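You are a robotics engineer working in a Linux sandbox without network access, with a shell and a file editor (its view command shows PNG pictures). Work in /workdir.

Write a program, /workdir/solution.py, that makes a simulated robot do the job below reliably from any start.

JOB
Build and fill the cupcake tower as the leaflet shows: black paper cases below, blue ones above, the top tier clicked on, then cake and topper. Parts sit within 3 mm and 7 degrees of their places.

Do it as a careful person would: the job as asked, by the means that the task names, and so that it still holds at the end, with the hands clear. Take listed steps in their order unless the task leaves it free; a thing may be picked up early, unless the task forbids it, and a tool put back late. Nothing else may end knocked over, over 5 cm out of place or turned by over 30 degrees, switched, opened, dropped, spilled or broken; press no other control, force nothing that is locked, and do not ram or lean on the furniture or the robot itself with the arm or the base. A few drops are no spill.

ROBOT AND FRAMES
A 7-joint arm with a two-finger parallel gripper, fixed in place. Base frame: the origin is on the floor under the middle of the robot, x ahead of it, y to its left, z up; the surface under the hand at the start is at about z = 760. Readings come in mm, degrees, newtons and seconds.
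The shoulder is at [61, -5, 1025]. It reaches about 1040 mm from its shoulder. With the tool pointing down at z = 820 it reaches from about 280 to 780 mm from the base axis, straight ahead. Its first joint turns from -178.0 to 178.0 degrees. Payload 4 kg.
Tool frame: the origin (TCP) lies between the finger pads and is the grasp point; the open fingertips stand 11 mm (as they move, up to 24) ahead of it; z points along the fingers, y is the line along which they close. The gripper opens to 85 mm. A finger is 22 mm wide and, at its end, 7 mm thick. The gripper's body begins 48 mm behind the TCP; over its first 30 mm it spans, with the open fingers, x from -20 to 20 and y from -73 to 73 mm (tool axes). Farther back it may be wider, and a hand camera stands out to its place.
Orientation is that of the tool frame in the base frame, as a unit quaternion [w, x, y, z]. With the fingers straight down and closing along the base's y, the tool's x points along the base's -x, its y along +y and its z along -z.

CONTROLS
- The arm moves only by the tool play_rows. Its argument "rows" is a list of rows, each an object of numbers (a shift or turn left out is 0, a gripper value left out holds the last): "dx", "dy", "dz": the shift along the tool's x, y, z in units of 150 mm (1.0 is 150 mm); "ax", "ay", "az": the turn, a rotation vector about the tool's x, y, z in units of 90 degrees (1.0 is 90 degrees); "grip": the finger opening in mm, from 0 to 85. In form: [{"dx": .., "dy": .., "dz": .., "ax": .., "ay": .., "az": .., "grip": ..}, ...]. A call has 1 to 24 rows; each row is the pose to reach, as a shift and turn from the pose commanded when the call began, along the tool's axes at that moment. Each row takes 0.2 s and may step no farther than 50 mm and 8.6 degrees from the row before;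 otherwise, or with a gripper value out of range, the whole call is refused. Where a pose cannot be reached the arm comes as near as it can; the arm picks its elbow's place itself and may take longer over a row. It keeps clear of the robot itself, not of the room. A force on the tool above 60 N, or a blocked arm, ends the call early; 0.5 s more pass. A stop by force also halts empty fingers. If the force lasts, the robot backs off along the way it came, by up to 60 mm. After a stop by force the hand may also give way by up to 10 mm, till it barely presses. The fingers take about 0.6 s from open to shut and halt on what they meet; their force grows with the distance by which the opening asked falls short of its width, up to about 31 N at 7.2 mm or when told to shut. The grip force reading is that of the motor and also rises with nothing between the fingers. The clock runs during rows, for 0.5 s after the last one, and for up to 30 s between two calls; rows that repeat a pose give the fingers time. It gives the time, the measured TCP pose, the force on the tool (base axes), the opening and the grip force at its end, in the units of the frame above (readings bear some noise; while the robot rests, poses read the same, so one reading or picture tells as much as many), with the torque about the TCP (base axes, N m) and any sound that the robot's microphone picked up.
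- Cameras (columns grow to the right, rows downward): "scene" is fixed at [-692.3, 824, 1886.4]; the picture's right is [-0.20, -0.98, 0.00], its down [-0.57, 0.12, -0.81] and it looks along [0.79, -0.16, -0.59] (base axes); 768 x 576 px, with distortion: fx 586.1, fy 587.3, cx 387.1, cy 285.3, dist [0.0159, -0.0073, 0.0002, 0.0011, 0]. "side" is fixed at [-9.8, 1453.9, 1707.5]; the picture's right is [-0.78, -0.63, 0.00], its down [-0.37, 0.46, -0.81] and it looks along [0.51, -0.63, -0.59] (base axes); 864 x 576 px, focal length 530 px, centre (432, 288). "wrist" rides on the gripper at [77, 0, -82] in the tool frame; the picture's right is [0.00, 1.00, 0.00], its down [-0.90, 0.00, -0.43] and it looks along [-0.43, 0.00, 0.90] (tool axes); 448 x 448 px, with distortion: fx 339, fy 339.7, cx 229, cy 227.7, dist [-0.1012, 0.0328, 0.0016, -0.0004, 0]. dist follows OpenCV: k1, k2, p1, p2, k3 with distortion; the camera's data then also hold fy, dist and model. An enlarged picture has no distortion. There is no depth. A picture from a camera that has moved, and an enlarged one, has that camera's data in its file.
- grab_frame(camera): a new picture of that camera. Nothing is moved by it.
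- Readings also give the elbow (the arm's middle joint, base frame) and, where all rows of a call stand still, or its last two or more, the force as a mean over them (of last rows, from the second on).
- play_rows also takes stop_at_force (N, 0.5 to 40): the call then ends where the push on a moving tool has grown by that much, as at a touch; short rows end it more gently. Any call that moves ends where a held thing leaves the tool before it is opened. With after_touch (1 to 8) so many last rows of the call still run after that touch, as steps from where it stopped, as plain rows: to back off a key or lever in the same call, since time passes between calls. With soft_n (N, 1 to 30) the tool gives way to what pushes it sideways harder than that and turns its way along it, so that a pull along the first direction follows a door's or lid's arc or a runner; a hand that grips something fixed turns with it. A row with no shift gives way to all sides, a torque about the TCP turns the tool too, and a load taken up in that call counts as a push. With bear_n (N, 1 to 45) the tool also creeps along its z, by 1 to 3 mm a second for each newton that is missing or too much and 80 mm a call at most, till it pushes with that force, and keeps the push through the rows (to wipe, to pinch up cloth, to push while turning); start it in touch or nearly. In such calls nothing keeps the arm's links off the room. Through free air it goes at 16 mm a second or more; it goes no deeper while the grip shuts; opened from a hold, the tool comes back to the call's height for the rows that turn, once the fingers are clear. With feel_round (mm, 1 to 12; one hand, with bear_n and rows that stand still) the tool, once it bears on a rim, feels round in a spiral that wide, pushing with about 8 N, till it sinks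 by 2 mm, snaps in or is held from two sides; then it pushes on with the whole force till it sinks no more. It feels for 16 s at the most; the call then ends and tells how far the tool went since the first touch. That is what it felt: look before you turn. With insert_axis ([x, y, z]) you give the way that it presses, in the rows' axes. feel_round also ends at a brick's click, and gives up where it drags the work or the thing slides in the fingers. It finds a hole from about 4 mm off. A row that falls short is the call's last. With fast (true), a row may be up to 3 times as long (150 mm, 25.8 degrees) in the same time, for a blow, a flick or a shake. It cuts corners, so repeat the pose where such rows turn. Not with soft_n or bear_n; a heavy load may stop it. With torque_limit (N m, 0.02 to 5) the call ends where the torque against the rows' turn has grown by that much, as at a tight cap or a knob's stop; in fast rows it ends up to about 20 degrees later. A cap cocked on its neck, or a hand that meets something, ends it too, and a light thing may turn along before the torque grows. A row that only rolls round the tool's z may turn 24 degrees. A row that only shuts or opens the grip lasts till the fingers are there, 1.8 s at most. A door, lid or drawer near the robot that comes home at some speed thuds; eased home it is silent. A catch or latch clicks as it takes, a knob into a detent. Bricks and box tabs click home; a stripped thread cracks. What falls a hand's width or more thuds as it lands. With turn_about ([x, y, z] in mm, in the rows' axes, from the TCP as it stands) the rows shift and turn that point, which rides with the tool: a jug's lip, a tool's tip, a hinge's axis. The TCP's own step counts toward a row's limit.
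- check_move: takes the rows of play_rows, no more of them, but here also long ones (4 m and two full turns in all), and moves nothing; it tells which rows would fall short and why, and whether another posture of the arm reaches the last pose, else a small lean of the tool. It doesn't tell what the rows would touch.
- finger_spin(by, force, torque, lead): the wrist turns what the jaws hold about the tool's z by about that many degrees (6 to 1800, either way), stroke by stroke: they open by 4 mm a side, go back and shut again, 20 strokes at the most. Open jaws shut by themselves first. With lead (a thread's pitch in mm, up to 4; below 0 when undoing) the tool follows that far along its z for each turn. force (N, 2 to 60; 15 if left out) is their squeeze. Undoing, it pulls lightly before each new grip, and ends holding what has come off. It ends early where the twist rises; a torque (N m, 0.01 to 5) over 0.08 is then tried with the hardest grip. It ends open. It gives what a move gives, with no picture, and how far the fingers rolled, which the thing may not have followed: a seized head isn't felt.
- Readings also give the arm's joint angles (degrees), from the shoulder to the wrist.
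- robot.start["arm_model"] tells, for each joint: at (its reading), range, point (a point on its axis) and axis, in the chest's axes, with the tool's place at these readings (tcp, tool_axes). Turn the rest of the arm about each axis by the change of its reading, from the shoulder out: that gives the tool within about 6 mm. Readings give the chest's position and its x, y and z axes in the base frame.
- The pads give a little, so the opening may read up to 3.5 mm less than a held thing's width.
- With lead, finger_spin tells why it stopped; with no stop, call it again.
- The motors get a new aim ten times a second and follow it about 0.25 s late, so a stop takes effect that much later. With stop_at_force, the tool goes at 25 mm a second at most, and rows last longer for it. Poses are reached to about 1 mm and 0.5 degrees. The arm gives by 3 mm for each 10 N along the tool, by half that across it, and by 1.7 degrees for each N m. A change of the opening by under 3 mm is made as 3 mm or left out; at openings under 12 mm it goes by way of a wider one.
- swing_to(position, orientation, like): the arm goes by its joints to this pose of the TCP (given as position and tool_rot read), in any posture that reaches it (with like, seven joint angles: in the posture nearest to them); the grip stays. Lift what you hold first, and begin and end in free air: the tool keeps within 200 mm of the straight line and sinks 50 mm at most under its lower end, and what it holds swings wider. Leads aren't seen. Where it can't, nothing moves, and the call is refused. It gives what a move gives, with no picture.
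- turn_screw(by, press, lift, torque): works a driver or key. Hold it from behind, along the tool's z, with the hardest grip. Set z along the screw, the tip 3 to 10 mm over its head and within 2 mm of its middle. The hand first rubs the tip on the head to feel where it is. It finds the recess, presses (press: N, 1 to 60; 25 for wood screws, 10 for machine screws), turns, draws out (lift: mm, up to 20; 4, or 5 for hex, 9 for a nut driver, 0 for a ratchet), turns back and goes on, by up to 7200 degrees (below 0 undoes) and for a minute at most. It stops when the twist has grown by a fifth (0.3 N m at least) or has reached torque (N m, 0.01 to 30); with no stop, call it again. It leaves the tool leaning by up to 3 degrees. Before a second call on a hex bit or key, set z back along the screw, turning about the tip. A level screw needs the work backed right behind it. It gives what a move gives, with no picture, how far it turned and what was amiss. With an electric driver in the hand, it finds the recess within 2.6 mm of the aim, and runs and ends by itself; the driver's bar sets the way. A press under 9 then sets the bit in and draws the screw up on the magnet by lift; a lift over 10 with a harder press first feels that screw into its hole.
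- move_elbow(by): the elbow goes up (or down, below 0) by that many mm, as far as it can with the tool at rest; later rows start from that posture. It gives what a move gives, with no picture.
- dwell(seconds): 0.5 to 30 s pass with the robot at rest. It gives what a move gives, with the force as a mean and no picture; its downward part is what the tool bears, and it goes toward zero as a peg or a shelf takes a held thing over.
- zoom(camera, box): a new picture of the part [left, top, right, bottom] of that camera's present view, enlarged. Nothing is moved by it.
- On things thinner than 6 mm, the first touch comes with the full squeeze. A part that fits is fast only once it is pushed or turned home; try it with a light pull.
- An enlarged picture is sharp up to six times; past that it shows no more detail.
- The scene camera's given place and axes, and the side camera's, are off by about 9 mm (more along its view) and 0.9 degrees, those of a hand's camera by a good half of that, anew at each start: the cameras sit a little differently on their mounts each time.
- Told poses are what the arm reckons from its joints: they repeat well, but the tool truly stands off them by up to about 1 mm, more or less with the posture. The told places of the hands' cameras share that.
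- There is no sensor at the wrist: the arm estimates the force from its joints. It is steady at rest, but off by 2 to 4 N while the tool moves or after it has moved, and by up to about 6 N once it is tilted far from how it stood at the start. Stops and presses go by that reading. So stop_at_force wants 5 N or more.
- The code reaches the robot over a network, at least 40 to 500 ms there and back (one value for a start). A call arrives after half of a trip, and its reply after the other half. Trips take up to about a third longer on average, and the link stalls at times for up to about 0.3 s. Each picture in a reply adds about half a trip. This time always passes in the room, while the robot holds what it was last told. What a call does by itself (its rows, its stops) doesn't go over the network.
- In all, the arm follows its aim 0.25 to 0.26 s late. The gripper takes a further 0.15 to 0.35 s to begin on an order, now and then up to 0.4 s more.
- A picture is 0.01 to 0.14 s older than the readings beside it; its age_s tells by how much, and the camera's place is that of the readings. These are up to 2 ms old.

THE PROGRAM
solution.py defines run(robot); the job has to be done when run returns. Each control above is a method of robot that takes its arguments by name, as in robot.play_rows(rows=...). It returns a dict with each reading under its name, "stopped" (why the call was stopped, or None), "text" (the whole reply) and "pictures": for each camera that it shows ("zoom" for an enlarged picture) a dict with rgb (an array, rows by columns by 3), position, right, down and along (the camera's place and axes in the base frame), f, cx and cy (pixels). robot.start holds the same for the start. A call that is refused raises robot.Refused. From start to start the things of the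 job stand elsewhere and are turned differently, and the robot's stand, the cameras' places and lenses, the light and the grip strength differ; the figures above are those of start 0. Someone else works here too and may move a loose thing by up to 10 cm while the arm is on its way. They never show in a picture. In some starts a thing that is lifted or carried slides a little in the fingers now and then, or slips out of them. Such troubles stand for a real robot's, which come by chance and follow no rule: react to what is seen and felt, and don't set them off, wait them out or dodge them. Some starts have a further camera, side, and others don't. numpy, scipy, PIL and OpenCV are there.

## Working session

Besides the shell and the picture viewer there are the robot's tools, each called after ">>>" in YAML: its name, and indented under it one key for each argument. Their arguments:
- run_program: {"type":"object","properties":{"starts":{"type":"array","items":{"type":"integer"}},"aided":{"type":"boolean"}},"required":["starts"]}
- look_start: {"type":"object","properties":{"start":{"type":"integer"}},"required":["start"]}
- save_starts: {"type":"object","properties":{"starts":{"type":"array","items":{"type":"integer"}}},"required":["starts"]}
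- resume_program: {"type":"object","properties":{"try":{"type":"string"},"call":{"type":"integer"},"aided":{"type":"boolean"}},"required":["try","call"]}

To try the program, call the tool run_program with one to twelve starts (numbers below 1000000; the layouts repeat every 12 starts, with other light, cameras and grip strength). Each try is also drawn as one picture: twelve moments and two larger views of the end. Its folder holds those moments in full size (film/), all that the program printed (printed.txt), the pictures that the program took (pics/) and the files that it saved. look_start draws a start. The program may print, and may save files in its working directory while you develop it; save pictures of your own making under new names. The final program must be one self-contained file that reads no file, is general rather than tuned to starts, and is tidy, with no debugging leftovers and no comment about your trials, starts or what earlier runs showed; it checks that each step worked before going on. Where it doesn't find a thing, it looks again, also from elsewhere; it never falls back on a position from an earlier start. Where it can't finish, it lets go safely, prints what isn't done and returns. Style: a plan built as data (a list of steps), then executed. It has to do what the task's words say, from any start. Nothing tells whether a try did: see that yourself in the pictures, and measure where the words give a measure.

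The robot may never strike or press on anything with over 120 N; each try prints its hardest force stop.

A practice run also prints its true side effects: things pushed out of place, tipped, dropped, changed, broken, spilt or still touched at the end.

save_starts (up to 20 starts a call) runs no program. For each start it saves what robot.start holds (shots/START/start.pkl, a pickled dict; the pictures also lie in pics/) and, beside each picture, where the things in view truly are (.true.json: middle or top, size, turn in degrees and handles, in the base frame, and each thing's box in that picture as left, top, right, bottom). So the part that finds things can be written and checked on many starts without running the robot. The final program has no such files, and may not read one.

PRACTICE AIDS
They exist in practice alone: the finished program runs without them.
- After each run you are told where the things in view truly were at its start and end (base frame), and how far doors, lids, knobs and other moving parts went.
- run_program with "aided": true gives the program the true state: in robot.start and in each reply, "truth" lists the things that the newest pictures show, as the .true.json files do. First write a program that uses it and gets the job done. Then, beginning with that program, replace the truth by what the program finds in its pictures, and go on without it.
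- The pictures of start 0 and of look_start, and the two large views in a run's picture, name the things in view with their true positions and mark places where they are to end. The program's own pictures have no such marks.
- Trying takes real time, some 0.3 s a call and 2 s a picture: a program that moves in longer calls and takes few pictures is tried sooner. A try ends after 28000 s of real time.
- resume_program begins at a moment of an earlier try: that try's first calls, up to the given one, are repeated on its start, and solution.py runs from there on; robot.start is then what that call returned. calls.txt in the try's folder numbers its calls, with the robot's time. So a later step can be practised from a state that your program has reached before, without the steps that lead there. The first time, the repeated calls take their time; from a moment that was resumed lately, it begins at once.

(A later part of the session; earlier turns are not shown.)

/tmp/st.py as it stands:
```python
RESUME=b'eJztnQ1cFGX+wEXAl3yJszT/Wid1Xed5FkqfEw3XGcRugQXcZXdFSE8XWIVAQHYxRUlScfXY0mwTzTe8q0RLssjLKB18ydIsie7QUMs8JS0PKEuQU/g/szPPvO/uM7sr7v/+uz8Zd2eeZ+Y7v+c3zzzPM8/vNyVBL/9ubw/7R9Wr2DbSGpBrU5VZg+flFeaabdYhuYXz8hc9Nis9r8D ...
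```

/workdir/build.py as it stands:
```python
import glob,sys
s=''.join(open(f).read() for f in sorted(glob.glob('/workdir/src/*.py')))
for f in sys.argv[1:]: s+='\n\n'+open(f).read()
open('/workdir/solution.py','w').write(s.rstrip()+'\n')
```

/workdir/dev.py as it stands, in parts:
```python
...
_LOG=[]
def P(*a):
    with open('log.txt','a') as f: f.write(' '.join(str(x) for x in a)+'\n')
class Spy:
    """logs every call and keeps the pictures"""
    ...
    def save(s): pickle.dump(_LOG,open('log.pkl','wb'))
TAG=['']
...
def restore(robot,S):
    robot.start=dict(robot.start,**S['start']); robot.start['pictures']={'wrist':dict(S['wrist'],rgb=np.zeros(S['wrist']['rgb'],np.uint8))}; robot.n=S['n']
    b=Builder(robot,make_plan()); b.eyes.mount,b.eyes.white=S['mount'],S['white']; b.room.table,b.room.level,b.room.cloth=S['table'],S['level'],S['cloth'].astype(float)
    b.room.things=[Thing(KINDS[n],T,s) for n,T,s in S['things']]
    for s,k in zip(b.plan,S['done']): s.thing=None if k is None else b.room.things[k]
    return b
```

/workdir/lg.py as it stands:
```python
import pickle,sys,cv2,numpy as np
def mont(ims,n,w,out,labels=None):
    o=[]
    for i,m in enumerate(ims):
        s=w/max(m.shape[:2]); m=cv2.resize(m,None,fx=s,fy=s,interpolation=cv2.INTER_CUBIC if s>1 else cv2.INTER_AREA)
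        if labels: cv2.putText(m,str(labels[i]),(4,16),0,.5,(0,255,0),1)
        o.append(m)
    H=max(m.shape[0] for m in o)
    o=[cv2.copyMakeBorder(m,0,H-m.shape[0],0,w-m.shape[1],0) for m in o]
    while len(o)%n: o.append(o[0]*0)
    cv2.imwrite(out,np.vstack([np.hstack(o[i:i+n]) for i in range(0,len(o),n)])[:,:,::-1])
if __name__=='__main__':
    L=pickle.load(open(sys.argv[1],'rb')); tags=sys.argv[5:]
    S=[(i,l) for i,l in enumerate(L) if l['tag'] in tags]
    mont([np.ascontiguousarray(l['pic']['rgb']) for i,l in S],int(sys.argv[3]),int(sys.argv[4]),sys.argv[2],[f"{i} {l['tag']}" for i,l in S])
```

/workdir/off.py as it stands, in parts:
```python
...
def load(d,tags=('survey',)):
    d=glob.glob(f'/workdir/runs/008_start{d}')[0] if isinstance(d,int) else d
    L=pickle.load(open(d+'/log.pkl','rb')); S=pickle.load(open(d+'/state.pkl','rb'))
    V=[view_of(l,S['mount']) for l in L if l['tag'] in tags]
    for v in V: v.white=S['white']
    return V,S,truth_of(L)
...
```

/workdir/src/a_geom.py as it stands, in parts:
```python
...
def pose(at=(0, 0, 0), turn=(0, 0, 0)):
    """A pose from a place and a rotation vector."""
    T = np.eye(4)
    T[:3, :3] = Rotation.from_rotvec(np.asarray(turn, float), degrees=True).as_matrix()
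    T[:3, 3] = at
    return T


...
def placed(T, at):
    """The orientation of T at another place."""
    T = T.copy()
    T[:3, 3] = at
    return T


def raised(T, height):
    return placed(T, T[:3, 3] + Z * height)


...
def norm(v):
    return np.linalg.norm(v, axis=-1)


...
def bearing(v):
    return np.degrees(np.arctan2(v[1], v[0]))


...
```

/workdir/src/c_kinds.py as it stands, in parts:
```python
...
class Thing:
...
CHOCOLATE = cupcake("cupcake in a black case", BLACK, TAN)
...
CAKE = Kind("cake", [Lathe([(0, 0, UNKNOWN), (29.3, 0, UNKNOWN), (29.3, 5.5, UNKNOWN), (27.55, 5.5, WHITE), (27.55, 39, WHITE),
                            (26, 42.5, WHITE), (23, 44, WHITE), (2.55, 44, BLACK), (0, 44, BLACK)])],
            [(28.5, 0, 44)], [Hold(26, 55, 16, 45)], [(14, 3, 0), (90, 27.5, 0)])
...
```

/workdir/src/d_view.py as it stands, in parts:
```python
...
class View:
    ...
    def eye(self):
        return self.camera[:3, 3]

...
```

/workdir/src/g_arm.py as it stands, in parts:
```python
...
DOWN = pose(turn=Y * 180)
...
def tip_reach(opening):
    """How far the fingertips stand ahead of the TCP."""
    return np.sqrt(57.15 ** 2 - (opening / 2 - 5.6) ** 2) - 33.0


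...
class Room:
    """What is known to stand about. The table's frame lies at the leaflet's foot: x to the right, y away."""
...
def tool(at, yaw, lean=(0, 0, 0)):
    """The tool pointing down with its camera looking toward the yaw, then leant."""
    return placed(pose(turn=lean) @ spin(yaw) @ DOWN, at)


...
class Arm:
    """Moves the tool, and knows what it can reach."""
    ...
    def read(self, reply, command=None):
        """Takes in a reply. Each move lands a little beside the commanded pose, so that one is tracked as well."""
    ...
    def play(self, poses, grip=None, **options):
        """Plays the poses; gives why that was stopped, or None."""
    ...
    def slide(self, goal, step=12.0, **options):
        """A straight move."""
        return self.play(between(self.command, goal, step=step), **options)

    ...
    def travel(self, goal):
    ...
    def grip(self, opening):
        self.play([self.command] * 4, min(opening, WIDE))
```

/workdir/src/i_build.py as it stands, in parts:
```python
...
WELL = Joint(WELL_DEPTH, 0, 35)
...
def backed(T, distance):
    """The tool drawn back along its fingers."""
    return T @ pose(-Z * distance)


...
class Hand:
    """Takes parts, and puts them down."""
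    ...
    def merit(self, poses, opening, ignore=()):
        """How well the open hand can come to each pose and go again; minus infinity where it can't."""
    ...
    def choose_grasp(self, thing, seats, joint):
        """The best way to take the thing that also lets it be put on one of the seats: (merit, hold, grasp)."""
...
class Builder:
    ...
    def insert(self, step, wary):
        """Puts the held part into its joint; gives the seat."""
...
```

>>> resume_program:
  try: "013_start24"
  call: 279
  aided: true

```text
start 24: the program ran to its end; ended at 1078 s after 182 calls; force stops 0; side effects: tower cupcake1 broken; picture: runs/016_start24/film.png
truly, at the start (base frame, mm): bottom tier middle [424.0, 473.0, 784.0], turned -43.0 degrees; mini chocolate cupcake middle [163.0, 811.0, 793.0], turned -79.0 degrees; mini chocolate cupcake middle [272.0, 705.0, 793.0], turned -42.0 degrees; mini chocolate cupcake middle [119.0, 661.0, 793.0], turned -17.0 degrees; mini chocolate cupcake middle [297.0, 603.0, 793.0], turned 36.0 degrees; mini chocolate cupcake middle [26.0, 704.0, 793.0], turned 47.0 degrees; mini chocolate cupcake middle [166.0, 596.0, 793.0], turned -34.0 degrees; mini vanilla cupcake middle [217.0, 758.0, 793.0], turned -67.0 degrees; mini vanilla cupcake middle [110.0, 756.0, 793.0], turned -30.0 degrees; mini vanilla cupcake middle [219.0, 650.0, 793.0], turned -63.0 degrees; mini vanilla cupcake middle [196.0, 523.0, 793.0], turned 65.0 degrees; red banded pillar middle [537.0, 206.0, 806.0], turned 37.0 degrees; blue banded pillar middle [409.0, 278.0, 795.0], turned 32.0 degrees; middle tier middle [605.0, 307.0, 787.0], turned -46.0 degrees; little iced cake middle [583.0, 139.0, 791.0], turned 9.0 degrees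; life ring topper middle [654.0, 94.0, 804.0], turned -46.0 degrees
truly, at the end (base frame, mm): bottom tier middle [424.0, 473.0, 784.0], turned -43.0 degrees; mini chocolate cupcake middle [164.0, 812.0, 793.0], turned -79.0 degrees; mini chocolate cupcake middle [348.0, 448.0, 807.0], turned 17.0 degrees; mini chocolate cupcake middle [497.0, 496.0, 807.0], turned -59.0 degrees; mini chocolate cupcake middle [478.0, 421.0, 807.0], turned 36.0 degrees; mini chocolate cupcake middle [368.0, 524.0, 807.0], turned 34.0 degrees; mini chocolate cupcake middle [442.0, 547.0, 807.0], turned -61.0 degrees; mini vanilla cupcake middle [217.0, 758.0, 793.0], turned -67.0 degrees; mini vanilla cupcake middle [110.0, 756.0, 793.0], turned -30.0 degrees; mini vanilla cupcake middle [219.0, 650.0, 793.0], turned -63.0 degrees; mini vanilla cupcake middle [194.0, 524.0, 793.0], turned 63.0 degrees; red banded pillar middle [424.0, 473.0, 833.0], turned 139.0 degrees; blue banded pillar middle [409.0, 278.0, 795.0], turned 32.0 degrees; middle tier middle [605.0, 307.0, 787.0], turned -46.0 degrees; little iced cake middle [583.0, 139.0, 791.0], turned 9.0 degrees; life ring topper middle [654.0, 94.0, 804.0], turned -46.0 degrees
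```

```bash
cd /workdir; grep '^G' runs/016*/log.txt
```

```text
G (163, 811) anchor 22 side 180 p 18 dip 8 [36] 38.4/3.8 2.1s Fz4.3 38.4/3.8 up 38.1/3.4 down 38.1/3.6 
G (163, 811) anchor 22 side 180 p 18 dip 8 [36] 41.6/15.5! 2.8s Fz0.4 38.1/3.6 up 38.1/3.6 down 38.1/3.7 DEAD
G skip 0 0
G (196, 523) anchor 85 side 90 p 0 dip 16 [36] 38.1/4.1 2.1s Fz2.9 38.1/4.0 up 38.1/3.4 down 38.1/3.5 
G (196, 523) anchor 85 side 90 p 0 dip 16 [36] 38.1/3.4 2.3s Fz3.5 38.1/4.0 up 38.1/3.8 down 38.1/3.3 
G (196, 523) anchor 85 side 90 p 0 dip 16 [36] 38.1/3.9 2.2s Fz2.8 38.1/3.1 up 38.1/3.7 down 38.1/3.0 
G skip 0 -18
G (196, 523) anchor -50 side 45 p -18 dip 16 [36] 38.1/3.2 2.3s Fz3.9 38.1/3.4 up 38.1/3.2 down 38.1/3.2 
G (196, 523) anchor -50 side 45 p -18 dip 16 [36] 38.1/3.4 2.3s Fz4.1 38.1/3.5 up 38.1/3.2 down 38.1/3.1 
G (196, 523) anchor -50 side 45 p -18 dip 16 [36] 38.1/3.1 2.3s Fz3.2 38.1/3.1 up 38.1/3.5 down 38.1/3.1 
G skip 0 -35
G skip 0 0
G skip 0 0
G skip 0 0
G skip 0 0
G skip 0 0
G skip 0 0
G (480, 421) anchor 88 side 90 p 0 dip 16 [35.5] 37.8/4.6 2.2s Fz3.2 37.1/4.7 up 37.1/4.6 down 37.1/4.2 
G (480, 421) anchor 88 side 90 p 0 dip 16 [35.5] 37.8/3.9 2.1s Fz2.3 37.8/4.1 up 37.8/4.0 down 37.8/3.7 
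G (480, 421) anchor 88 side 90 p 0 dip 16 [35.5] 37.8/4.1 2.1s Fz3.7 37.8/4.0 up 37.8/3.4 down 37.8/4.3 
G (480, 421) anchor 88 side 90 p 0 dip 16 [35] 37.1/4.1 2.1s Fz1.9 37.1/5.0 up 37.1/4.9 down 37.1/4.2 
G (480, 421) anchor 88 side 90 p 0 dip 16 [35] 37.8/4.3 2.4s Fz3.9 37.8/4.2 up 37.1/3.8 down 37.1/4.2 
G (480, 421) anchor 88 side 90 p 0 dip 16 [35] 36.8/4.7 2.3s Fz4.1 36.8/4.8 up 36.8/4.9 down 36.8/4.4 
G (480, 421) anchor 88 side 90 p 0 dip 16 [34] 36.8/5.2 2.2s Fz3.3 36.5/5.4 up 36.5/5.0 down 36.5/5.5 
G (480, 421) anchor 88 side 90 p 0 dip 16 [34] 36.5/5.7 2.4s Fz2.7 36.5/5.4 up 36.5/5.2 down 36.5/5.1 
G (480, 421) anchor 88 side 90 p 0 dip 16 [34] 35.8/6.7 2.9s Fz3.3 35.8/6.7 up 35.8/6.6 down 35.8/6.6 
G (480, 421) anchor 87 side 90 p 0 dip 16 [33] 35.8/6.0 2.1s Fz4.4 35.8/5.8 up 35.8/6.1 down 35.8/6.5 
G (480, 421) anchor 87 side 90 p 0 dip 16 [33] 35.8/6.6 2.3s Fz2.9 35.8/6.5 up 35.8/5.9 down 35.8/6.0 
G (480, 421) anchor 87 side 90 p 0 dip 16 [33] 35.8/6.2 2.4s Fz4.3 35.8/6.9 up 35.8/5.8 down 35.8/6.2 
G (368, 524) anchor 69 side 90 p 0 dip 16 [48, 44.5, 41, 37.5] 48.0/0.1 45.1/0.0 41.6/1.1 38.1/3.4 7.6s Fz3.7 38.1/3.5 up 38.1/3.5 down 38.1/3.4 
G (368, 524) anchor 69 side 90 p 0 dip 16 [48, 44.5, 41, 37.5] 48.3/0.1 44.5/0.0 41.6/0.2! 38.1/2.6 8.5s Fz3.3 38.1/2.5 up 38.1/2.8 down 38.1/3.0 DEAD
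```

```bash
cd /workdir; cat > exp8.py <<'E'
def run(robot):
    import base64,zlib
    robot=Spy(robot); first,S=pickle.loads(zlib.decompress(base64.b64decode(RESUME))); b=restore(robot,S); arm=b.arm; room=b.room
    def rd(): return '%.0f/%.1f%s'%(arm.reply['opening'],arm.reply['grip_force'],'!' if arm.reply['stopped'] else '')
    def true(p):
        robot.zoom(camera='wrist',box=[70,100,418,448]); return min(robot.truth,key=lambda t:norm(np.array(t['centre'])[:2]-p[:2]))
    try:
        for at,yaw,conds in PLAN:
            thing=min(room.things,key=lambda t:norm(t.pose[:2,3]-at)); dead=False
            for ang,pitch,dip,g,n in conds:
                def goal(s): return placed(np.eye(4),thing.pose[:3,3])@pose(Z*30,Z*(yaw-ang+s[0]))@pose(turn=Y*pitch*s[1])@backed(DOWN,tip_reach(45)-dip)
                ways=list(itertools.product((0,180),(1,-1))); m=b.hand.merit([goal(s) for s in ways],57)
                if m.max()==-np.inf: P('G skip',ang,pitch); continue
                s=ways[m.argmax()]
                try: arm.travel(backed(goal(s),75))
                except Trouble as e: P('G skip2',ang,pitch); continue
                arm.grip(57); t=true(thing.pose[:3,3]); thing.pose[:2,3]=t['centre'][:2]; yaw=t['yaw']
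                arm.slide(goal(s)); home=arm.command; o=[]
                for k in range(n):
                    arm.grip(g); a=rd()
                    arm.slide(raised(home,8),step=7); o.append(a+','+rd())
                    dead=arm.reply['grip_force']<.3*(45-arm.opening)
                    arm.slide(raised(home,.5)); arm.grip(57)
                    if dead: break
                P('G',at,'anch',ang,'p',pitch,'dip',dip,'g',g,*o,'DEAD'*int(dead))
                arm.slide(backed(home,75))
                if dead: break
    finally: robot.save()
def grid(dip,g): return [(a,p,dip,g,4) for a in (90,45,0) for p in (0,20)]
PLAN=[((297,603),36,grid(16,36)),((166,596),-34,grid(16,34.5)),((196,523),65,grid(7,36)),((119,661),-17,grid(16,36)[::-1]),((219,650),-63,grid(16,34.5)[::-1])]
E
python3 - <<'E'
import pickle,base64,zlib
S=pickle.load(open('/workdir/runs/013_start24/snaps.pkl','rb'))[1]; print(S['n'])
open('/tmp/st.py','w').write('RESUME=%r\n'%base64.b64encode(zlib.compress(pickle.dumps((1,S)))))
E
python3 build.py dev.py exp8.py /tmp/st.py
```

```text
31
```

>>> resume_program:
  try: "013_start24"
  call: 31
  aided: true

```text
start 24: the program ran to its end; ended at 513 s after 242 calls; force stops 0; side effects: tower cupcake2 broken; tower cupcake3 broken; tower cupcake5 broken; tower cupcake8 broken; picture: runs/017_start24/film.png
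truly, at the start (base frame, mm): bottom tier middle [424.0, 473.0, 784.0], turned -43.0 degrees; mini chocolate cupcake middle [163.0, 811.0, 793.0], turned -79.0 degrees; mini chocolate cupcake middle [272.0, 705.0, 793.0], turned -42.0 degrees; mini chocolate cupcake middle [119.0, 661.0, 793.0], turned -17.0 degrees; mini chocolate cupcake middle [297.0, 603.0, 793.0], turned 36.0 degrees; mini chocolate cupcake middle [26.0, 704.0, 793.0], turned 47.0 degrees; mini chocolate cupcake middle [166.0, 596.0, 793.0], turned -34.0 degrees; mini vanilla cupcake middle [217.0, 758.0, 793.0], turned -67.0 degrees; mini vanilla cupcake middle [110.0, 756.0, 793.0], turned -30.0 degrees; mini vanilla cupcake middle [219.0, 650.0, 793.0], turned -63.0 degrees; mini vanilla cupcake middle [196.0, 523.0, 793.0], turned 65.0 degrees; red banded pillar middle [537.0, 206.0, 806.0], turned 37.0 degrees; blue banded pillar middle [409.0, 278.0, 795.0], turned 32.0 degrees; middle tier middle [605.0, 307.0, 787.0], turned -46.0 degrees; little iced cake middle [583.0, 139.0, 791.0], turned 9.0 degrees; life ring topper middle [654.0, 94.0, 804.0], turned -46.0 degrees
truly, at the end (base frame, mm): bottom tier middle [424.0, 473.0, 784.0], turned -43.0 degrees; mini chocolate cupcake middle [163.0, 811.0, 793.0], turned -79.0 degrees; mini chocolate cupcake middle [272.0, 705.0, 793.0], turned -42.0 degrees; mini chocolate cupcake middle [117.0, 661.0, 793.0], turned -17.0 degrees; mini chocolate cupcake middle [297.0, 604.0, 793.0], turned 36.0 degrees; mini chocolate cupcake middle [26.0, 705.0, 793.0], turned 47.0 degrees; mini chocolate cupcake middle [166.0, 596.0, 793.0], turned -36.0 degrees; mini vanilla cupcake middle [217.0, 758.0, 793.0], turned -67.0 degrees; mini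 vanilla cupcake middle [110.0, 756.0, 793.0], turned -30.0 degrees; mini vanilla cupcake middle [218.0, 652.0, 793.0], turned -64.0 degrees; mini vanilla cupcake middle [190.0, 519.0, 793.0], turned 66.0 degrees; red banded pillar middle [537.0, 206.0, 806.0], turned 37.0 degrees; blue banded pillar middle [409.0, 278.0, 795.0], turned 32.0 degrees; middle tier middle [605.0, 307.0, 787.0], turned -46.0 degrees; little iced cake middle [583.0, 139.0, 791.0], turned 9.0 degrees; life ring topper middle [654.0, 94.0, 804.0], turned -46.0 degrees
```

```bash
cd /workdir; grep '^G' runs/017*/log.txt
```

```text
G (297, 603) anch 90 p 0 dip 16 g 36 38/4.0,38/3.7 38/4.1,38/3.2 37/1.9!,36/1.8! DEAD
G (166, 596) anch 90 p 0 dip 16 g 34.5 37/5.6,37/5.6 37/4.2,37/4.4 37/5.7,37/4.8 36/19.9,42/0.0 DEAD
G (196, 523) anch 90 p 0 dip 7 g 36 43/2.1!,38/3.6 38/3.8,38/3.9 38/3.9,38/3.6 38/3.7,38/3.5 
G (196, 523) anch 90 p 20 dip 7 g 36 38/3.4,38/3.6 38/4.4,38/2.8 38/2.9,38/3.6 38/3.7,38/3.5 
G (196, 523) anch 45 p 0 dip 7 g 36 38/4.1,38/3.6 38/4.7,38/3.6 38/3.9,38/3.5 38/4.0,38/3.4 
G (196, 523) anch 45 p 20 dip 7 g 36 38/3.1,38/3.4 38/3.7,37/9.6 37/2.6,37/3.0 37/2.9,37/3.3 
G (196, 523) anch 0 p 0 dip 7 g 36 38/3.8,38/4.2 38/4.0,38/2.9 40/12.3!,38/3.7 38/3.2,38/3.5 
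G (196, 523) anch 0 p 20 dip 7 g 36 38/9.5!,38/3.4 38/2.8,38/3.2 38/3.7,38/3.5 38/3.4,35/0.0! DEAD
G (119, 661) anch 0 p 20 dip 16 g 36 38/4.0,38/3.2 38/3.5,38/3.7 38/3.9,38/3.3 36/0.0,36/1.1! DEAD
G (219, 650) anch 0 p 20 dip 16 g 34.5 36/6.5,36/6.0 37/5.0,37/4.6 37/5.1,37/4.7 37/4.6,37/4.5 
G (219, 650) anch 0 p 0 dip 16 g 34.5 37/5.4,37/5.1 40/14.3!,36/3.3 36/3.4,36/3.6 36/3.8,36/3.2 
G (219, 650) anch 45 p 20 dip 16 g 34.5 44/0.1,36/2.8 36/2.8,36/2.7 DEAD
```

```bash
cd /workdir
python3 - <<'E'
import glob,numpy as np
for d in sorted(glob.glob('/workdir/runs/00[68]*')):
    r=[l.split() for l in open(d+'/calls.txt') if l[0].isdigit()]
    dt=[float(b[1])-float(a[1]) for a,b in zip(r,r[1:]) if b[3]=='zoom']
    print(d[-7:],round(min(dt),2),round(np.median(dt),2),end=' | ')
E
```

```text
start12 0.0 0.1 | start13 0.0 0.1 | start14 0.0 0.1 | start15 0.3 0.4 | start16 0.0 0.1 | start17 0.0 0.1 | start18 0.3 0.4 | start19 0.2 0.3 | start20 0.0 0.05 | start21 0.2 0.3 | start22 0.2 0.3 | start23 0.3 0.35 | start24 0.4 0.5 | start25 0.2 0.2 | start26 0.2 0.3 | start27 0.3 0.3 | start28 0.1 0.2 | start29 0.0 0.1 | start30 0.5 0.5 | start31 0.3 0.4 | start32 0.0 0.1 | start33 0.1 0.2 | start34 0.0 0.1 | start35 0.3 0.4 | 
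```

```bash
cd /workdir; cat > exp9.py <<'E'
def run(robot):
    R=robot; robot=Spy(robot); room=Room(); arm=Arm(robot,room)
    def rd(): return '%.0f/%.1f%s'%(arm.reply['opening'],arm.reply['grip_force'],'!' if arm.reply['stopped'] else '')
    try:
        cups=sorted([t for t in robot.truth if 'cupcake' in t['name']],key=lambda t:norm(np.array(t['centre'][:2])))
        for t,g in zip(cups,(36,40,40)):
            c=np.array(t['centre'],float); c[2]=799
            goal=backed(tool(c,bearing(c)+90),tip_reach(45)-16)
            arm.travel(backed(goal,100)); arm.grip(60); arm.slide(goal)
            for k in range(4):
                arm.play([raised(goal,.4*(k%2)+.2)],g); o=[rd()]
                TAG[0]='%d_%d'%(c[0],k)
                for j in range(16): r=robot.grab_frame(camera='wrist')
                if k==0: P('G',r.keys(),r['text'],r['pictures']['wrist'].keys())
                arm.read(robot.dwell(seconds=.5)); o.append(rd())
                P('G',c,g,*o); arm.grip(60)
            arm.slide(backed(goal,100))
    finally: robot.save()
E
python3 build.py dev.py exp9.py
```

```text
(no output)
```

>>> run_program:
  starts: [12]
  aided: true

```text
start 12: the program ran to its end; ended at 104 s after 241 calls; force stops 0; side effects: none; picture: runs/018_start12/film.png
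truly, at the start (base frame, mm): bottom tier middle [424.0, 473.0, 784.0], turned -43.0 degrees; mini chocolate cupcake middle [163.0, 811.0, 793.0], turned -79.0 degrees; mini chocolate cupcake middle [272.0, 705.0, 793.0], turned -42.0 degrees; mini chocolate cupcake middle [119.0, 661.0, 793.0], turned -17.0 degrees; mini chocolate cupcake middle [297.0, 603.0, 793.0], turned 36.0 degrees; mini chocolate cupcake middle [26.0, 704.0, 793.0], turned 47.0 degrees; mini chocolate cupcake middle [166.0, 596.0, 793.0], turned -34.0 degrees; mini vanilla cupcake middle [217.0, 758.0, 793.0], turned -67.0 degrees; mini vanilla cupcake middle [110.0, 756.0, 793.0], turned -30.0 degrees; mini vanilla cupcake middle [219.0, 650.0, 793.0], turned -63.0 degrees; mini vanilla cupcake middle [196.0, 523.0, 793.0], turned 65.0 degrees; red banded pillar middle [537.0, 206.0, 806.0], turned 37.0 degrees; blue banded pillar middle [409.0, 278.0, 795.0], turned 32.0 degrees; middle tier middle [605.0, 307.0, 787.0], turned -46.0 degrees; little iced cake middle [583.0, 139.0, 791.0], turned 9.0 degrees; life ring topper middle [654.0, 94.0, 804.0], turned -46.0 degrees
truly, at the end (base frame, mm): bottom tier middle [424.0, 473.0, 784.0], turned -43.0 degrees; mini chocolate cupcake middle [163.0, 811.0, 793.0], turned -79.0 degrees; mini chocolate cupcake middle [272.0, 705.0, 793.0], turned -42.0 degrees; mini chocolate cupcake middle [119.0, 661.0, 793.0], turned -18.0 degrees; mini chocolate cupcake middle [297.0, 603.0, 793.0], turned 36.0 degrees; mini chocolate cupcake middle [26.0, 704.0, 793.0], turned 47.0 degrees; mini chocolate cupcake middle [167.0, 596.0, 793.0], turned -33.0 degrees; mini vanilla cupcake middle [217.0, 758.0, 793.0], turned -67.0 degrees; mini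 vanilla cupcake middle [110.0, 756.0, 793.0], turned -30.0 degrees; mini vanilla cupcake middle [219.0, 650.0, 793.0], turned -63.0 degrees; mini vanilla cupcake middle [195.0, 523.0, 793.0], turned 65.0 degrees; red banded pillar middle [537.0, 206.0, 806.0], turned 37.0 degrees; blue banded pillar middle [409.0, 278.0, 795.0], turned 32.0 degrees; middle tier middle [605.0, 307.0, 787.0], turned -46.0 degrees; little iced cake middle [583.0, 139.0, 791.0], turned 9.0 degrees; life ring topper middle [654.0, 94.0, 804.0], turned -46.0 degrees
```

```bash
cd /workdir; grep '^G' runs/018*/log.txt | cut -c1-400; sed -n 4,24p runs/018*/calls.txt | tr '\n' ';'
```

```text
G dict_keys(['stopped', 'text', 'taken', 'truth', 'pictures']) taken dict_keys(['position', 'right', 'down', 'along', 'f', 'cx', 'cy', 'fy', 'dist', 'model', 'age_s', 'rgb'])
G [196. 523. 799.] 36 38/3.9 38/3.9
G [196. 523. 799.] 36 38/3.7 38/3.6
G [196. 523. 799.] 36 38/3.7 38/3.5
G [196. 523. 799.] 36 38/2.9 38/3.6
G dict_keys(['stopped', 'text', 'taken', 'truth', 'pictures']) taken dict_keys(['position', 'right', 'down', 'along', 'f', 'cx', 'cy', 'fy', 'dist', 'model', 'age_s', 'rgb'])
G [166. 596. 799.] 40 41/1.4 41/2.0
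G [166. 596. 799.] 40 41/1.9 41/0.5
G [166. 596. 799.] 40 39/0.0 40/0.4
G [166. 596. 799.] 40 41/0.9 40/0.9
G dict_keys(['stopped', 'text', 'taken', 'truth', 'pictures']) taken dict_keys(['position', 'right', 'down', 'along', 'f', 'cx', 'cy', 'fy', 'dist', 'model', 'age_s', 'rgb'])
G [119. 661. 799.] 40 41/1.7 41/1.5
G [119. 661. 799.] 40 40/1.4 40/1.3
G [119. 661. 799.] 40 41/0.7 41/1.0
G [119. 661. 799.] 40 41/4.9 41/1.2
4 12.0 s play_rows;5 13.2 s play_rows;6 13.3 s grab_frame;7 13.4 s grab_frame;8 13.6 s grab_frame;9 13.7 s grab_frame;10 13.8 s grab_frame;11 13.9 s grab_frame;12 14.1 s grab_frame;13 14.2 s grab_frame;14 14.3 s grab_frame;15 14.5 s grab_frame;16 14.6 s grab_frame;17 14.7 s grab_frame;18 14.8 s grab_frame;19 15.0 s grab_frame;20 15.1 s grab_frame;21 15.2 s grab_frame;22 16.3 s dwell;23 18.3 s play_rows;24 19.6 s play_rows;
```

```bash
cd /workdir; python3 - <<'E'
from off import *
L=pickle.load(open('runs/018_start12/log.pkl','rb'))
from collections import defaultdict
G=defaultdict(list)
for l in L: G[l['tag']].append(l['pic']['rgb'])
ims=[np.ascontiguousarray(G['166_1'][k][200:400,130:330]) for k in (0,3,6,9,12,15)]
mont(ims,6,250,'v/a.png')
# opening from the left/right finger shift, by template matching against frame 15 of the first (steady) trial
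ref=list(G.values())[0][-1].astype(np.float32).mean(2)
for tag,fr in G.items():
    o=[]
    for f in fr:
        g=f.astype(np.float32).mean(2); s=[]
        for x0,x1 in ((120,172),(286,338)):
            r=cv2.matchTemplate(g[300:400,x0-30:x1+30],ref[300:400,x0:x1],cv2.TM_CCOEFF_NORMED)[0]; i=int(np.clip(r.argmax(),1,59))
            s.append(i-30+.5*(r[i+1]-r[i-1])/(2*r[i]-r[i-1]-r[i+1]))
        o.append('%.1f'%(38+(s[1]-s[0])/3.3))
    print(tag,*o)
E
```

```text
196_0 38.0 38.0 38.0 38.0 38.0 38.0 38.0 38.0 38.0 38.0 38.0 38.0 38.0 38.0 38.0 38.0
196_1 38.1 38.1 38.1 38.1 38.1 38.1 38.1 38.1 38.1 38.1 38.1 38.1 38.1 38.1 38.1 38.1
196_2 38.1 38.2 38.2 38.2 38.2 38.2 38.2 38.2 38.2 38.2 38.2 38.2 38.2 38.2 38.3 38.2
196_3 38.1 38.1 38.2 38.2 38.2 38.2 38.2 38.2 38.2 38.2 38.2 38.2 38.2 38.2 38.2 38.2
166_0 41.7 40.0 39.4 41.0 41.1 41.2 41.2 41.3 41.3 41.3 41.3 41.3 41.3 41.3 41.3 41.3
166_1 41.9 41.7 41.2 41.2 41.1 37.6 35.1 34.1 43.8 41.2 41.2 41.3 41.3 41.4 41.4 41.3
166_2 47.7 51.5 51.5 51.5 42.1 41.6 41.2 41.1 41.0 40.9 40.9 40.9 40.9 40.9 40.9 40.9
166_3 41.4 41.4 41.3 41.2 41.2 41.2 41.2 41.2 41.2 41.2 41.2 41.2 41.2 41.2 41.2 41.2
119_0 41.6 41.6 41.6 41.6 41.6 41.6 41.6 41.6 41.6 41.6 41.6 41.6 41.6 41.6 41.6 41.6
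119_1 40.9 40.9 40.9 41.0 41.0 41.0 41.0 41.0 41.0 41.0 41.0 41.0 41.0 41.0 41.0 41.0
119_2 41.4 41.4 41.4 41.4 41.4 41.4 41.4 41.4 41.4 41.4 41.4 41.4 41.4 41.4 41.4 41.4
119_3 40.2 40.8 40.9 41.0 41.1 41.1 41.1 41.1 41.1 41.1 41.1 41.1 41.1 41.1 41.1 41.1
```

View /workdir/v/a.png

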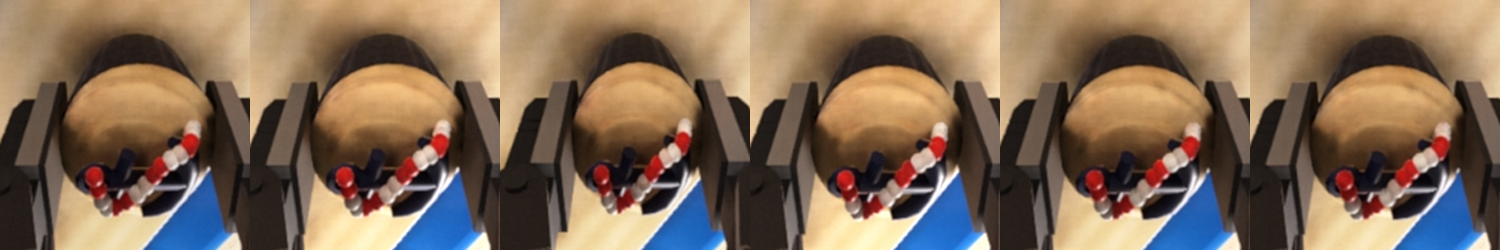

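```bash
cd /workdir; cat > vid.py <<'E'
from off import *
from collections import defaultdict
def series(run,tags=None):
    L=pickle.load(open(glob.glob(f'runs/{run}*')[0]+'/log.pkl','rb')); G=defaultdict(list)
    for l in L: G[l['tag']].append(l['pic']['rgb'])
    return G
if __name__=='__main__':
    G=series(sys.argv[1]); ref=series('018')['196_0'][-1].astype(np.float32).mean(2)
    for tag,fr in G.items():
        o=[]
        for f in fr:
            g=f.astype(np.float32).mean(2); s=[]
            for x0,x1 in ((120,172),(286,338)):
                r=cv2.matchTemplate(g[300:400,x0-40:x1+40],ref[300:400,x0:x1],cv2.TM_CCOEFF_NORMED)[0]; i=int(np.clip(r.argmax(),1,79))
                s.append(i-40+.5*(r[i+1]-r[i-1])/(2*r[i]-r[i-1]-r[i+1]))
            o.append(38+(s[1]-s[0])/3.3)
        print(tag,*(['%.1f'%x for x in o] if np.ptp(o)>.5 else ['flat %.1f'%o[0]]))
E
python3 - <<'E'
from vid import *
G=series('018')
mont([np.ascontiguousarray(G[t][k][170:440,90:360]) for t,ks in (('166_2',range(6)),('166_1',range(4,10))) for k in ks],6,250,'v/a.png')
E
grep -E 'g=|dwel' runs/018*/log.txt | sed -n 14,26p | cut -c1-200 | sed -E "s/ j \[[^]]*\]//; s/\['mean force.*//"
```

```text
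  #83 play 4 g=60.0  41.9 [165.6, 595.3, 904.4] F [0.6, -1.3, 0.8] o 60.4 0.0  
  #85 play 1 g=40.0  45.5 [166.1, 596.6, 804.9] F [-1.0, 0.0, 2.3] o 41.2 1.4  
  #102 dwel 0  {'seconds': 0.5} 48.6 [166.2, 597.0, 805.1] F [-1.1, -0.1, 2.9] o 40.9 2.0  
  #103 play 4 g=60.0  50.4 [166.2, 597.0, 805.1] F [-1.1, -0.1, 2.2] o 60.4 0.1  
  #104 play 1 g=40.0  51.9 [165.9, 595.8, 805.2] F [-1.2, 1.0, 1.2] o 41.2 1.9  
  #121 dwel 0  {'seconds': 0.5} 55.1 [165.9, 595.3, 804.7] F [-1.7, 0.8, 1.1] o 40.9 0.5  
  #122 play 4 g=60.0  56.8 [165.8, 595.3, 804.7] F [-1.8, 0.8, 1.3] o 60.4 0.0  
  #123 play 1 g=40.0  58.1 [166.2, 595.9, 805.0] F [-1.5, 0.0, 1.7] o 39.3 0.0  
  #140 dwel 0  {'seconds': 0.5} 61.2 [166.1, 595.8, 805.0] F [-1.4, 0.1, 1.6] o 40.3 0.4  
  #141 play 4 g=60.0  63.0 [166.1, 595.8, 805.0] F [-1.3, 0.1, 1.4] o 60.1 0.1  
  #142 play 1 g=40.0  64.4 [165.7, 596.4, 805.3] F [-1.1, -0.1, 0.1] o 40.9 0.9  
  #159 dwel 0  {'seconds': 0.5} 67.5 [165.7, 596.4, 804.9] F [-1.0, 0.1, -0.4] o 40.3 0.9  
  #160 play 4 g=60.0  69.4 [165.7, 596.4, 804.9] F [-0.9, 0.0, -0.9] o 60.4 0.2  
```

View /workdir/v/a.png

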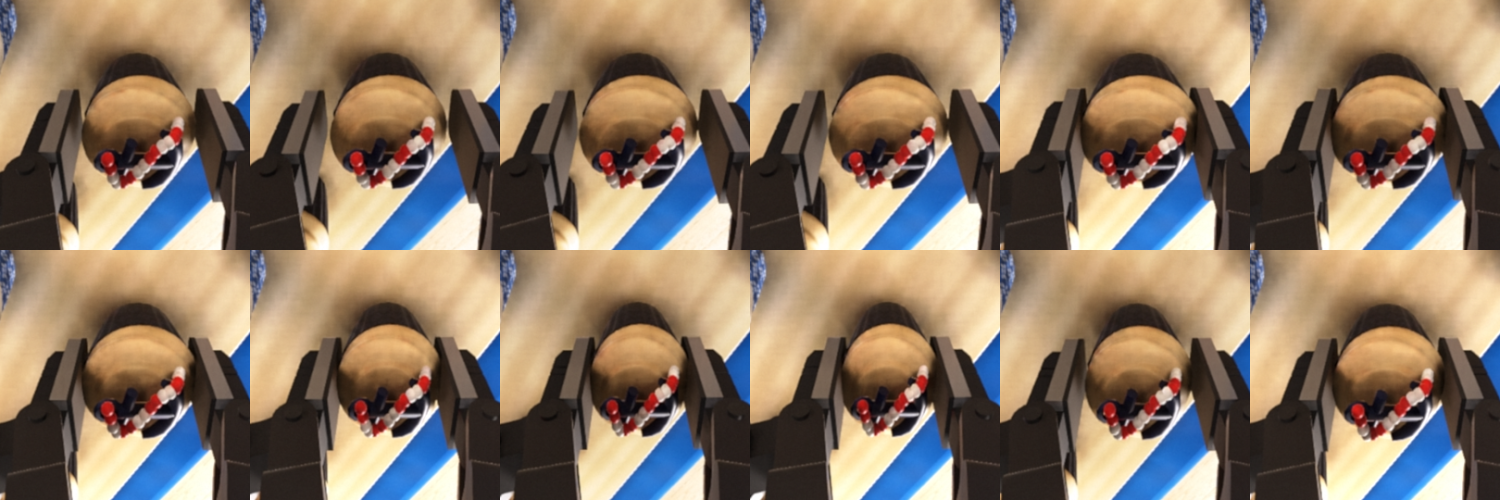

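```bash
cd /workdir
cat > exp9.py <<'E'
def run(robot):
    R=robot; robot=Spy(robot); room=Room(); arm=Arm(robot,room); hand=Hand(arm,None,room)
    def rd(): return '%.0f/%.1f%s'%(arm.reply['opening'],arm.reply['grip_force'],'!' if arm.reply['stopped'] else '')
    def true(p):
        robot.zoom(camera='wrist',box=[70,100,418,448]); _LOG.clear(); return min(robot.truth,key=lambda t:norm(np.array(t['centre'])[:2]-p[:2]))
    cups=sorted([t for t in robot.truth if 'cupcake' in t['name']],key=lambda t:norm(np.array(t['centre'][:2])))
    room.things=[Thing(CHOCOLATE,pose([*t['centre'][:2],769])) for t in cups]
    cake=[t for t in robot.truth if 'iced' in t['name']][0]; room.things.insert(0,Thing(CAKE,pose([*cake['centre'][:2],769])))
    for thing,g in zip(room.things,(50.5,39,40,41,42,43,40,41)):
        _,hold,grasp=hand.choose_grasp(thing,[thing.pose],WELL); goal=thing.pose@grasp
        arm.travel(backed(goal,100)); arm.grip(hold.width+15); arm.slide(goal); out=[]
        for k in range(14):
            arm.grip(g); o=[rd()]
            for j in range(2): arm.read(robot.dwell(seconds=.5)); o.append(rd())
            arm.slide(raised(goal,20),step=7); o.append(rd()); t=true(goal[:3,3]); o.append('z%d t%d'%(t['centre'][2],t['tilt']))
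            arm.slide(raised(goal,.7),step=7); arm.grip(hold.width+15)
            thing.pose[:2,3]=t['centre'][:2]; goal=thing.pose@grasp; arm.slide(goal)
            P('G',g,*o)
        P('G done',thing.pose[:2,3],g)
        arm.slide(backed(goal,100))
E
python3 build.py dev.py exp9.py
```

```text
(no output)
```

>>> run_program:
  starts: [12]
  aided: true

```text
start 12: the program ran to its end; ended at 1103 s after 928 calls; force stops 0; side effects: tower cupcake9 broken; picture: runs/019_start12/film.png
truly, at the start (base frame, mm): bottom tier middle [424.0, 473.0, 784.0], turned -43.0 degrees; mini chocolate cupcake middle [163.0, 811.0, 793.0], turned -79.0 degrees; mini chocolate cupcake middle [272.0, 705.0, 793.0], turned -42.0 degrees; mini chocolate cupcake middle [119.0, 661.0, 793.0], turned -17.0 degrees; mini chocolate cupcake middle [297.0, 603.0, 793.0], turned 36.0 degrees; mini chocolate cupcake middle [26.0, 704.0, 793.0], turned 47.0 degrees; mini chocolate cupcake middle [166.0, 596.0, 793.0], turned -34.0 degrees; mini vanilla cupcake middle [217.0, 758.0, 793.0], turned -67.0 degrees; mini vanilla cupcake middle [110.0, 756.0, 793.0], turned -30.0 degrees; mini vanilla cupcake middle [219.0, 650.0, 793.0], turned -63.0 degrees; mini vanilla cupcake middle [196.0, 523.0, 793.0], turned 65.0 degrees; red banded pillar middle [537.0, 206.0, 806.0], turned 37.0 degrees; blue banded pillar middle [409.0, 278.0, 795.0], turned 32.0 degrees; middle tier middle [605.0, 307.0, 787.0], turned -46.0 degrees; little iced cake middle [583.0, 139.0, 791.0], turned 9.0 degrees; life ring topper middle [654.0, 94.0, 804.0], turned -46.0 degrees
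truly, at the end (base frame, mm): bottom tier middle [424.0, 473.0, 784.0], turned -43.0 degrees; mini chocolate cupcake middle [163.0, 811.0, 793.0], turned -79.0 degrees; mini chocolate cupcake middle [269.0, 705.0, 793.0], turned -39.0 degrees; mini chocolate cupcake middle [118.0, 661.0, 793.0], turned -21.0 degrees; mini chocolate cupcake middle [296.0, 602.0, 793.0], turned 40.0 degrees; mini chocolate cupcake middle [25.0, 704.0, 793.0], turned 41.0 degrees; mini chocolate cupcake middle [167.0, 595.0, 793.0], turned -33.0 degrees; mini vanilla cupcake middle [217.0, 758.0, 793.0], turned -67.0 degrees; mini vanilla cupcake middle [110.0, 756.0, 793.0], turned -30.0 degrees; mini vanilla cupcake middle [216.0, 648.0, 793.0], turned -68.0 degrees; mini vanilla cupcake middle [196.0, 524.0, 792.0], turned 71.0 degrees; red banded pillar middle [537.0, 206.0, 806.0], turned 37.0 degrees; blue banded pillar middle [409.0, 278.0, 795.0], turned 32.0 degrees; middle tier middle [605.0, 307.0, 787.0], turned -46.0 degrees; little iced cake middle [580.0, 135.0, 791.0], turned 4.0 degrees; life ring topper middle [653.0, 95.0, 804.0], turned -46.0 degrees
```

```bash
cd /workdir; grep '^G' runs/019*/log.txt | cut -c3- | sed -E 's/ t0$//; s/^[0-9.]+ //' | paste - - 
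```

```text
51/0.6 51/1.6 51/1.5 51/0.9 z810	51/1.7 51/1.1 51/1.1 51/1.2 z812 t1
51/0.9! 51/0.9 51/0.6 51/1.3 z811	51/1.0 51/1.0 51/1.2 51/0.0 z810
54/0.0! 51/0.9 51/1.3 51/0.6 z812	51/1.3 51/1.6 51/1.0 51/1.0 z811
51/1.1! 51/1.0 51/0.6 51/0.7 z811	51/1.2 51/0.6 51/0.9 51/1.2 z810
51/1.5! 51/1.5 51/1.3 51/0.2 z811	51/1.2 51/1.4 51/1.6 51/0.6 z812
51/1.5! 51/1.6 51/1.1 51/0.9 z811	51/7.6! 49/1.2 49/1.8 49/1.3 z811
50/1.3 51/1.5 51/1.2 50/0.9 z812 t1	51/0.3 51/0.9 51/0.6 51/0.9 z812
done [581. 134.] 50.5	40/2.4 40/2.2 40/1.5 40/1.9 z812
40/2.4 40/2.3 40/2.3 40/1.6 z812	40/1.9 40/1.7 40/2.0 40/1.8 z812
40/2.3 40/1.1 40/1.4 42/0.1! z793	40/1.2 40/1.7 40/1.7 40/1.1 z822
40/1.4 40/0.0 40/0.3 40/0.4! z797	39/0.9 39/0.6 39/0.7 39/0.2 z811
39/1.0 39/0.5 39/0.4 39/0.4 z811	39/0.5 39/0.8 39/0.5 39/0.6 z811
40/0.8 40/0.5 40/0.6 40/0.5 z812	38/1.7 38/1.8 38/1.6 38/0.9 z811
38/1.3 38/1.9 38/1.3 38/1.1 z812	39/0.1! 39/0.6 39/0.1 39/0.5 z812
39/0.7 39/1.1 39/0.7 39/0.5 z813	done [196. 524.] 39
41/0.7 41/1.1 41/1.5 41/1.4 z812	40/1.4 40/2.0 40/1.3 40/1.5 z813 t1
41/1.2 41/1.2 41/1.1 41/0.9 z813	41/1.6 41/1.1 41/1.5 41/1.0 z812
41/2.0 41/1.8 41/1.7 41/1.0 z811	41/1.3 41/2.0 41/1.4 41/1.6 z812 t1
40/1.5 41/1.2 40/1.9 40/1.3 z812	41/1.5 41/1.3 41/1.3 41/0.9 z812
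41/1.2! 41/0.9 41/1.4 41/0.9 z814	41/1.6 41/1.7 41/1.5 41/1.4 z812
41/1.1 41/1.1 41/1.6 40/1.5 z812 t1	41/1.1 41/1.1 41/1.2 41/1.1 z812 t1
41/1.3! 41/1.8 41/1.9 41/1.1 z813	41/1.5! 41/1.5 41/0.6 41/1.5 z813
done [167. 594.] 40	45/0.0! 42/0.7 42/1.0 42/0.3 z813 t1
42/0.5! 42/0.4 42/0.4 42/0.6 z813 t1	51/0.1! 42/0.9 42/0.1 42/0.5 z813
42/0.3 42/0.5 42/0.1 42/0.4 z813	42/2.8! 42/0.9 42/1.0 42/0.7 z812
42/0.4! 42/0.6 42/0.7 42/0.3 z813	43/3.9 41/0.6 41/0.6 41/1.0 z812
42/0.4 42/0.5 42/0.4 42/0.0 z813	41/0.1! 42/1.3 42/0.2 42/0.1 z813
42/0.0 42/0.2 42/0.1 42/0.0 z813 t1	41/0.5 41/0.6 41/0.4 41/0.6 z812
41/1.1 41/0.6 41/0.4 41/0.6 z811	41/0.3 41/0.3 41/0.2 41/0.9 z813 t1
41/0.7 41/0.4 42/0.5 41/0.3 z812	done [118. 660.] 41
42/0.2 42/0.7 42/0.8 42/0.3 z813	52/0.0! 42/0.9 42/0.9 42/0.0 z813
42/0.2 42/0.2 42/0.0 42/0.5 z814	42/0.6 42/0.1 42/0.1 42/0.2 z813 t1
43/0.7 43/0.9 43/0.3 43/0.4 z813 t1	43/0.7 43/0.4 43/0.1 43/0.5 z813
42/0.9 42/0.1 42/0.6 42/0.4 z812	42/0.8 42/0.5 42/0.5 42/0.8 z812
42/0.7 42/0.2 42/0.1 42/0.3 z814	42/0.6 42/0.1 42/0.3 42/0.5 z814
44/2.4! 42/0.3 42/0.3 42/0.2 z813	42/0.5 42/0.3 42/0.4 42/0.8 z813 t1
42/0.9 42/0.4 42/0.3 42/0.8 z812 t1	43/0.2 43/0.8 43/0.7 43/0.7 z813 t1
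done [297. 602.] 42	44/0.4 44/0.4 44/0.2 44/0.6 z812
43/0.4 43/0.4 43/0.3 43/0.5 z812	43/0.5 43/0.4 43/0.5 43/0.2 z813
43/0.2 43/0.0 43/0.8 43/0.2 z813	43/0.9 43/0.4 43/0.1 43/0.5 z813
43/0.3 43/0.3 43/0.1 43/0.3 z812 t1	44/0.6 44/0.4 44/0.7 44/0.1 z813
44/0.5 44/0.7 44/0.6 44/0.0 z812	44/0.1 44/0.2 44/0.3 44/0.5 z813
44/0.2 44/0.6 44/0.3 44/0.1 z813	43/0.8 43/0.1 43/0.4 43/0.4 z814 t1
43/0.1 43/0.4 43/0.5 43/0.2 z813	43/0.4 43/0.5 43/0.3 43/0.7 z813
43/0.6 43/0.4 43/0.2 43/0.5 z812	done [216. 648.] 43
41/1.6 41/1.4 41/2.0 41/1.6 z812	41/0.7! 41/0.9 41/1.2 41/1.1 z813
40/1.8! 40/1.6 40/1.6 40/1.1 z812	41/1.1 41/0.9 41/1.3 41/1.1 z812
41/0.9! 41/0.5 41/1.1 41/0.8 z814	50/0.0! 50/1.6 41/1.0 41/0.5 z814 t1
41/1.9! 41/1.4 41/0.6 41/0.8 z812	36/16.3! 41/1.1 41/0.7 41/0.3 z813
40/1.3 40/0.4 40/0.8 40/0.2 z814	40/0.7 40/1.0 40/1.0 40/0.7 z813
41/0.8 41/1.0 41/0.7 41/0.5 z812	43/0.0! 40/1.3 40/0.3 40/1.2 z813
40/0.6 40/0.7 40/1.2 40/0.9 z812	41/0.8 41/0.6 41/0.7 41/0.6 z813
done [ 24. 705.] 40	42/0.1! 51/0.1 41/8.0 42/0.7! z793
41/0.8 41/0.0 41/1.1 41/0.6 z812	41/0.7 41/1.1 41/0.7 41/0.5 z813
42/1.3 42/0.7 42/0.4 42/0.6 z813	41/11.0! 41/0.9 41/0.3 41/0.3 z812 t1
41/0.7 41/0.7 41/0.7 41/0.2 z814	42/0.1 42/0.5 42/0.3 42/0.9 z813 t1
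41/0.3! 41/0.9 41/0.9 41/0.3 z813	41/1.2 41/0.9 41/0.7 41/0.7 z812 t1
42/1.2 42/0.5 42/1.3 42/0.3 z813	39/5.1! 42/0.9 42/0.5 42/0.5 z813
41/0.7 41/1.2 41/0.1 41/0.0 z812 t1	42/0.1 42/0.7 42/0.7 42/0.0 z813
42/0.4! 41/0.5 41/1.0 41/0.7 z814	done [269. 705.] 41
```

```bash
cd /workdir
cat > exp9.py <<'E'
def run(robot):
    R=robot; robot=Spy(robot); room=Room(); arm=Arm(robot,room); hand=Hand(arm,None,room)
    def rd(): return '%.1f/%.1f%s'%(arm.reply['opening'],arm.reply['grip_force'],'!' if arm.reply['stopped'] else '')
    def true(p):
        robot.zoom(camera='wrist',box=[70,100,418,448]); _LOG.clear(); return min(robot.truth,key=lambda t:norm(np.array(t['centre'])[:2]-p[:2]))
    cups=sorted([t for t in robot.truth if 'cupcake' in t['name']],key=lambda t:norm(np.array(t['centre'][:2])))
    room.things=[Thing(CHOCOLATE,pose([*t['centre'][:2],769])) for t in cups]
    cake=[t for t in robot.truth if 'iced' in t['name']][0]; room.things.insert(0,Thing(CAKE,pose([*cake['centre'][:2],769])))
    A=[(([53],),1,5),(([52],),1,5),(([53,50],),0,8),(([54],),1,2),(([54.5],),1,2)]
    PL=[A,[(([43],),1,3),(([43.5],),1,3),(([44],),1,3),(([44.5],),1,2),(([45],),1,2)],[(([43,40],),0,16)],[(([43,39,36],),0,12)],[(([42.5],),0,16)],[(([46.5,42],),0,14)],[(([43.5,40.4],),0,14)]]
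    for thing,conds in zip(room.things,PL):
        _,hold,grasp=hand.choose_grasp(thing,[thing.pose],WELL); goal=thing.pose@grasp
        arm.travel(backed(goal,100)); arm.grip(hold.width+15); arm.slide(goal)
        for (seq,),shake,n in conds:
          out=[]
          for k in range(n):
            o=[]
            for g in seq: arm.grip(g); o.append(rd())
            arm.read(robot.dwell(seconds=.5)); o.append(rd())
            if shake:
                up=raised(goal,12); arm.slide(up,step=7)
                arm.play([placed(up,up[:3,3]+X*d) for d in (0,10,-10,10,0)]+[raised(up,20),raised(up,40),raised(up,20),up,raised(up,20),up])
                t=true(goal[:3,3]); o.append('z%d t%d'%(t['centre'][2]-12-769-(22 if thing.kind is CAKE else 24),t['tilt']))
                arm.slide(raised(goal,.7),step=7); thing.pose[:2,3]=t['centre'][:2]
            arm.grip(hold.width+15)
            if shake: goal=thing.pose@grasp; arm.slide(goal)
            ev=any('!' in x or '/' in x and float(x.split('/')[1].rstrip('!'))>6 for x in o)
            out.append(' '.join(o) if ev else ' '.join(o[len(seq):]))
          P('G',thing.pose[:2,3],seq,' | '.join(out))
        arm.slide(backed(goal,100))
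E
python3 build.py dev.py exp9.py
```

```text
(no output)
```

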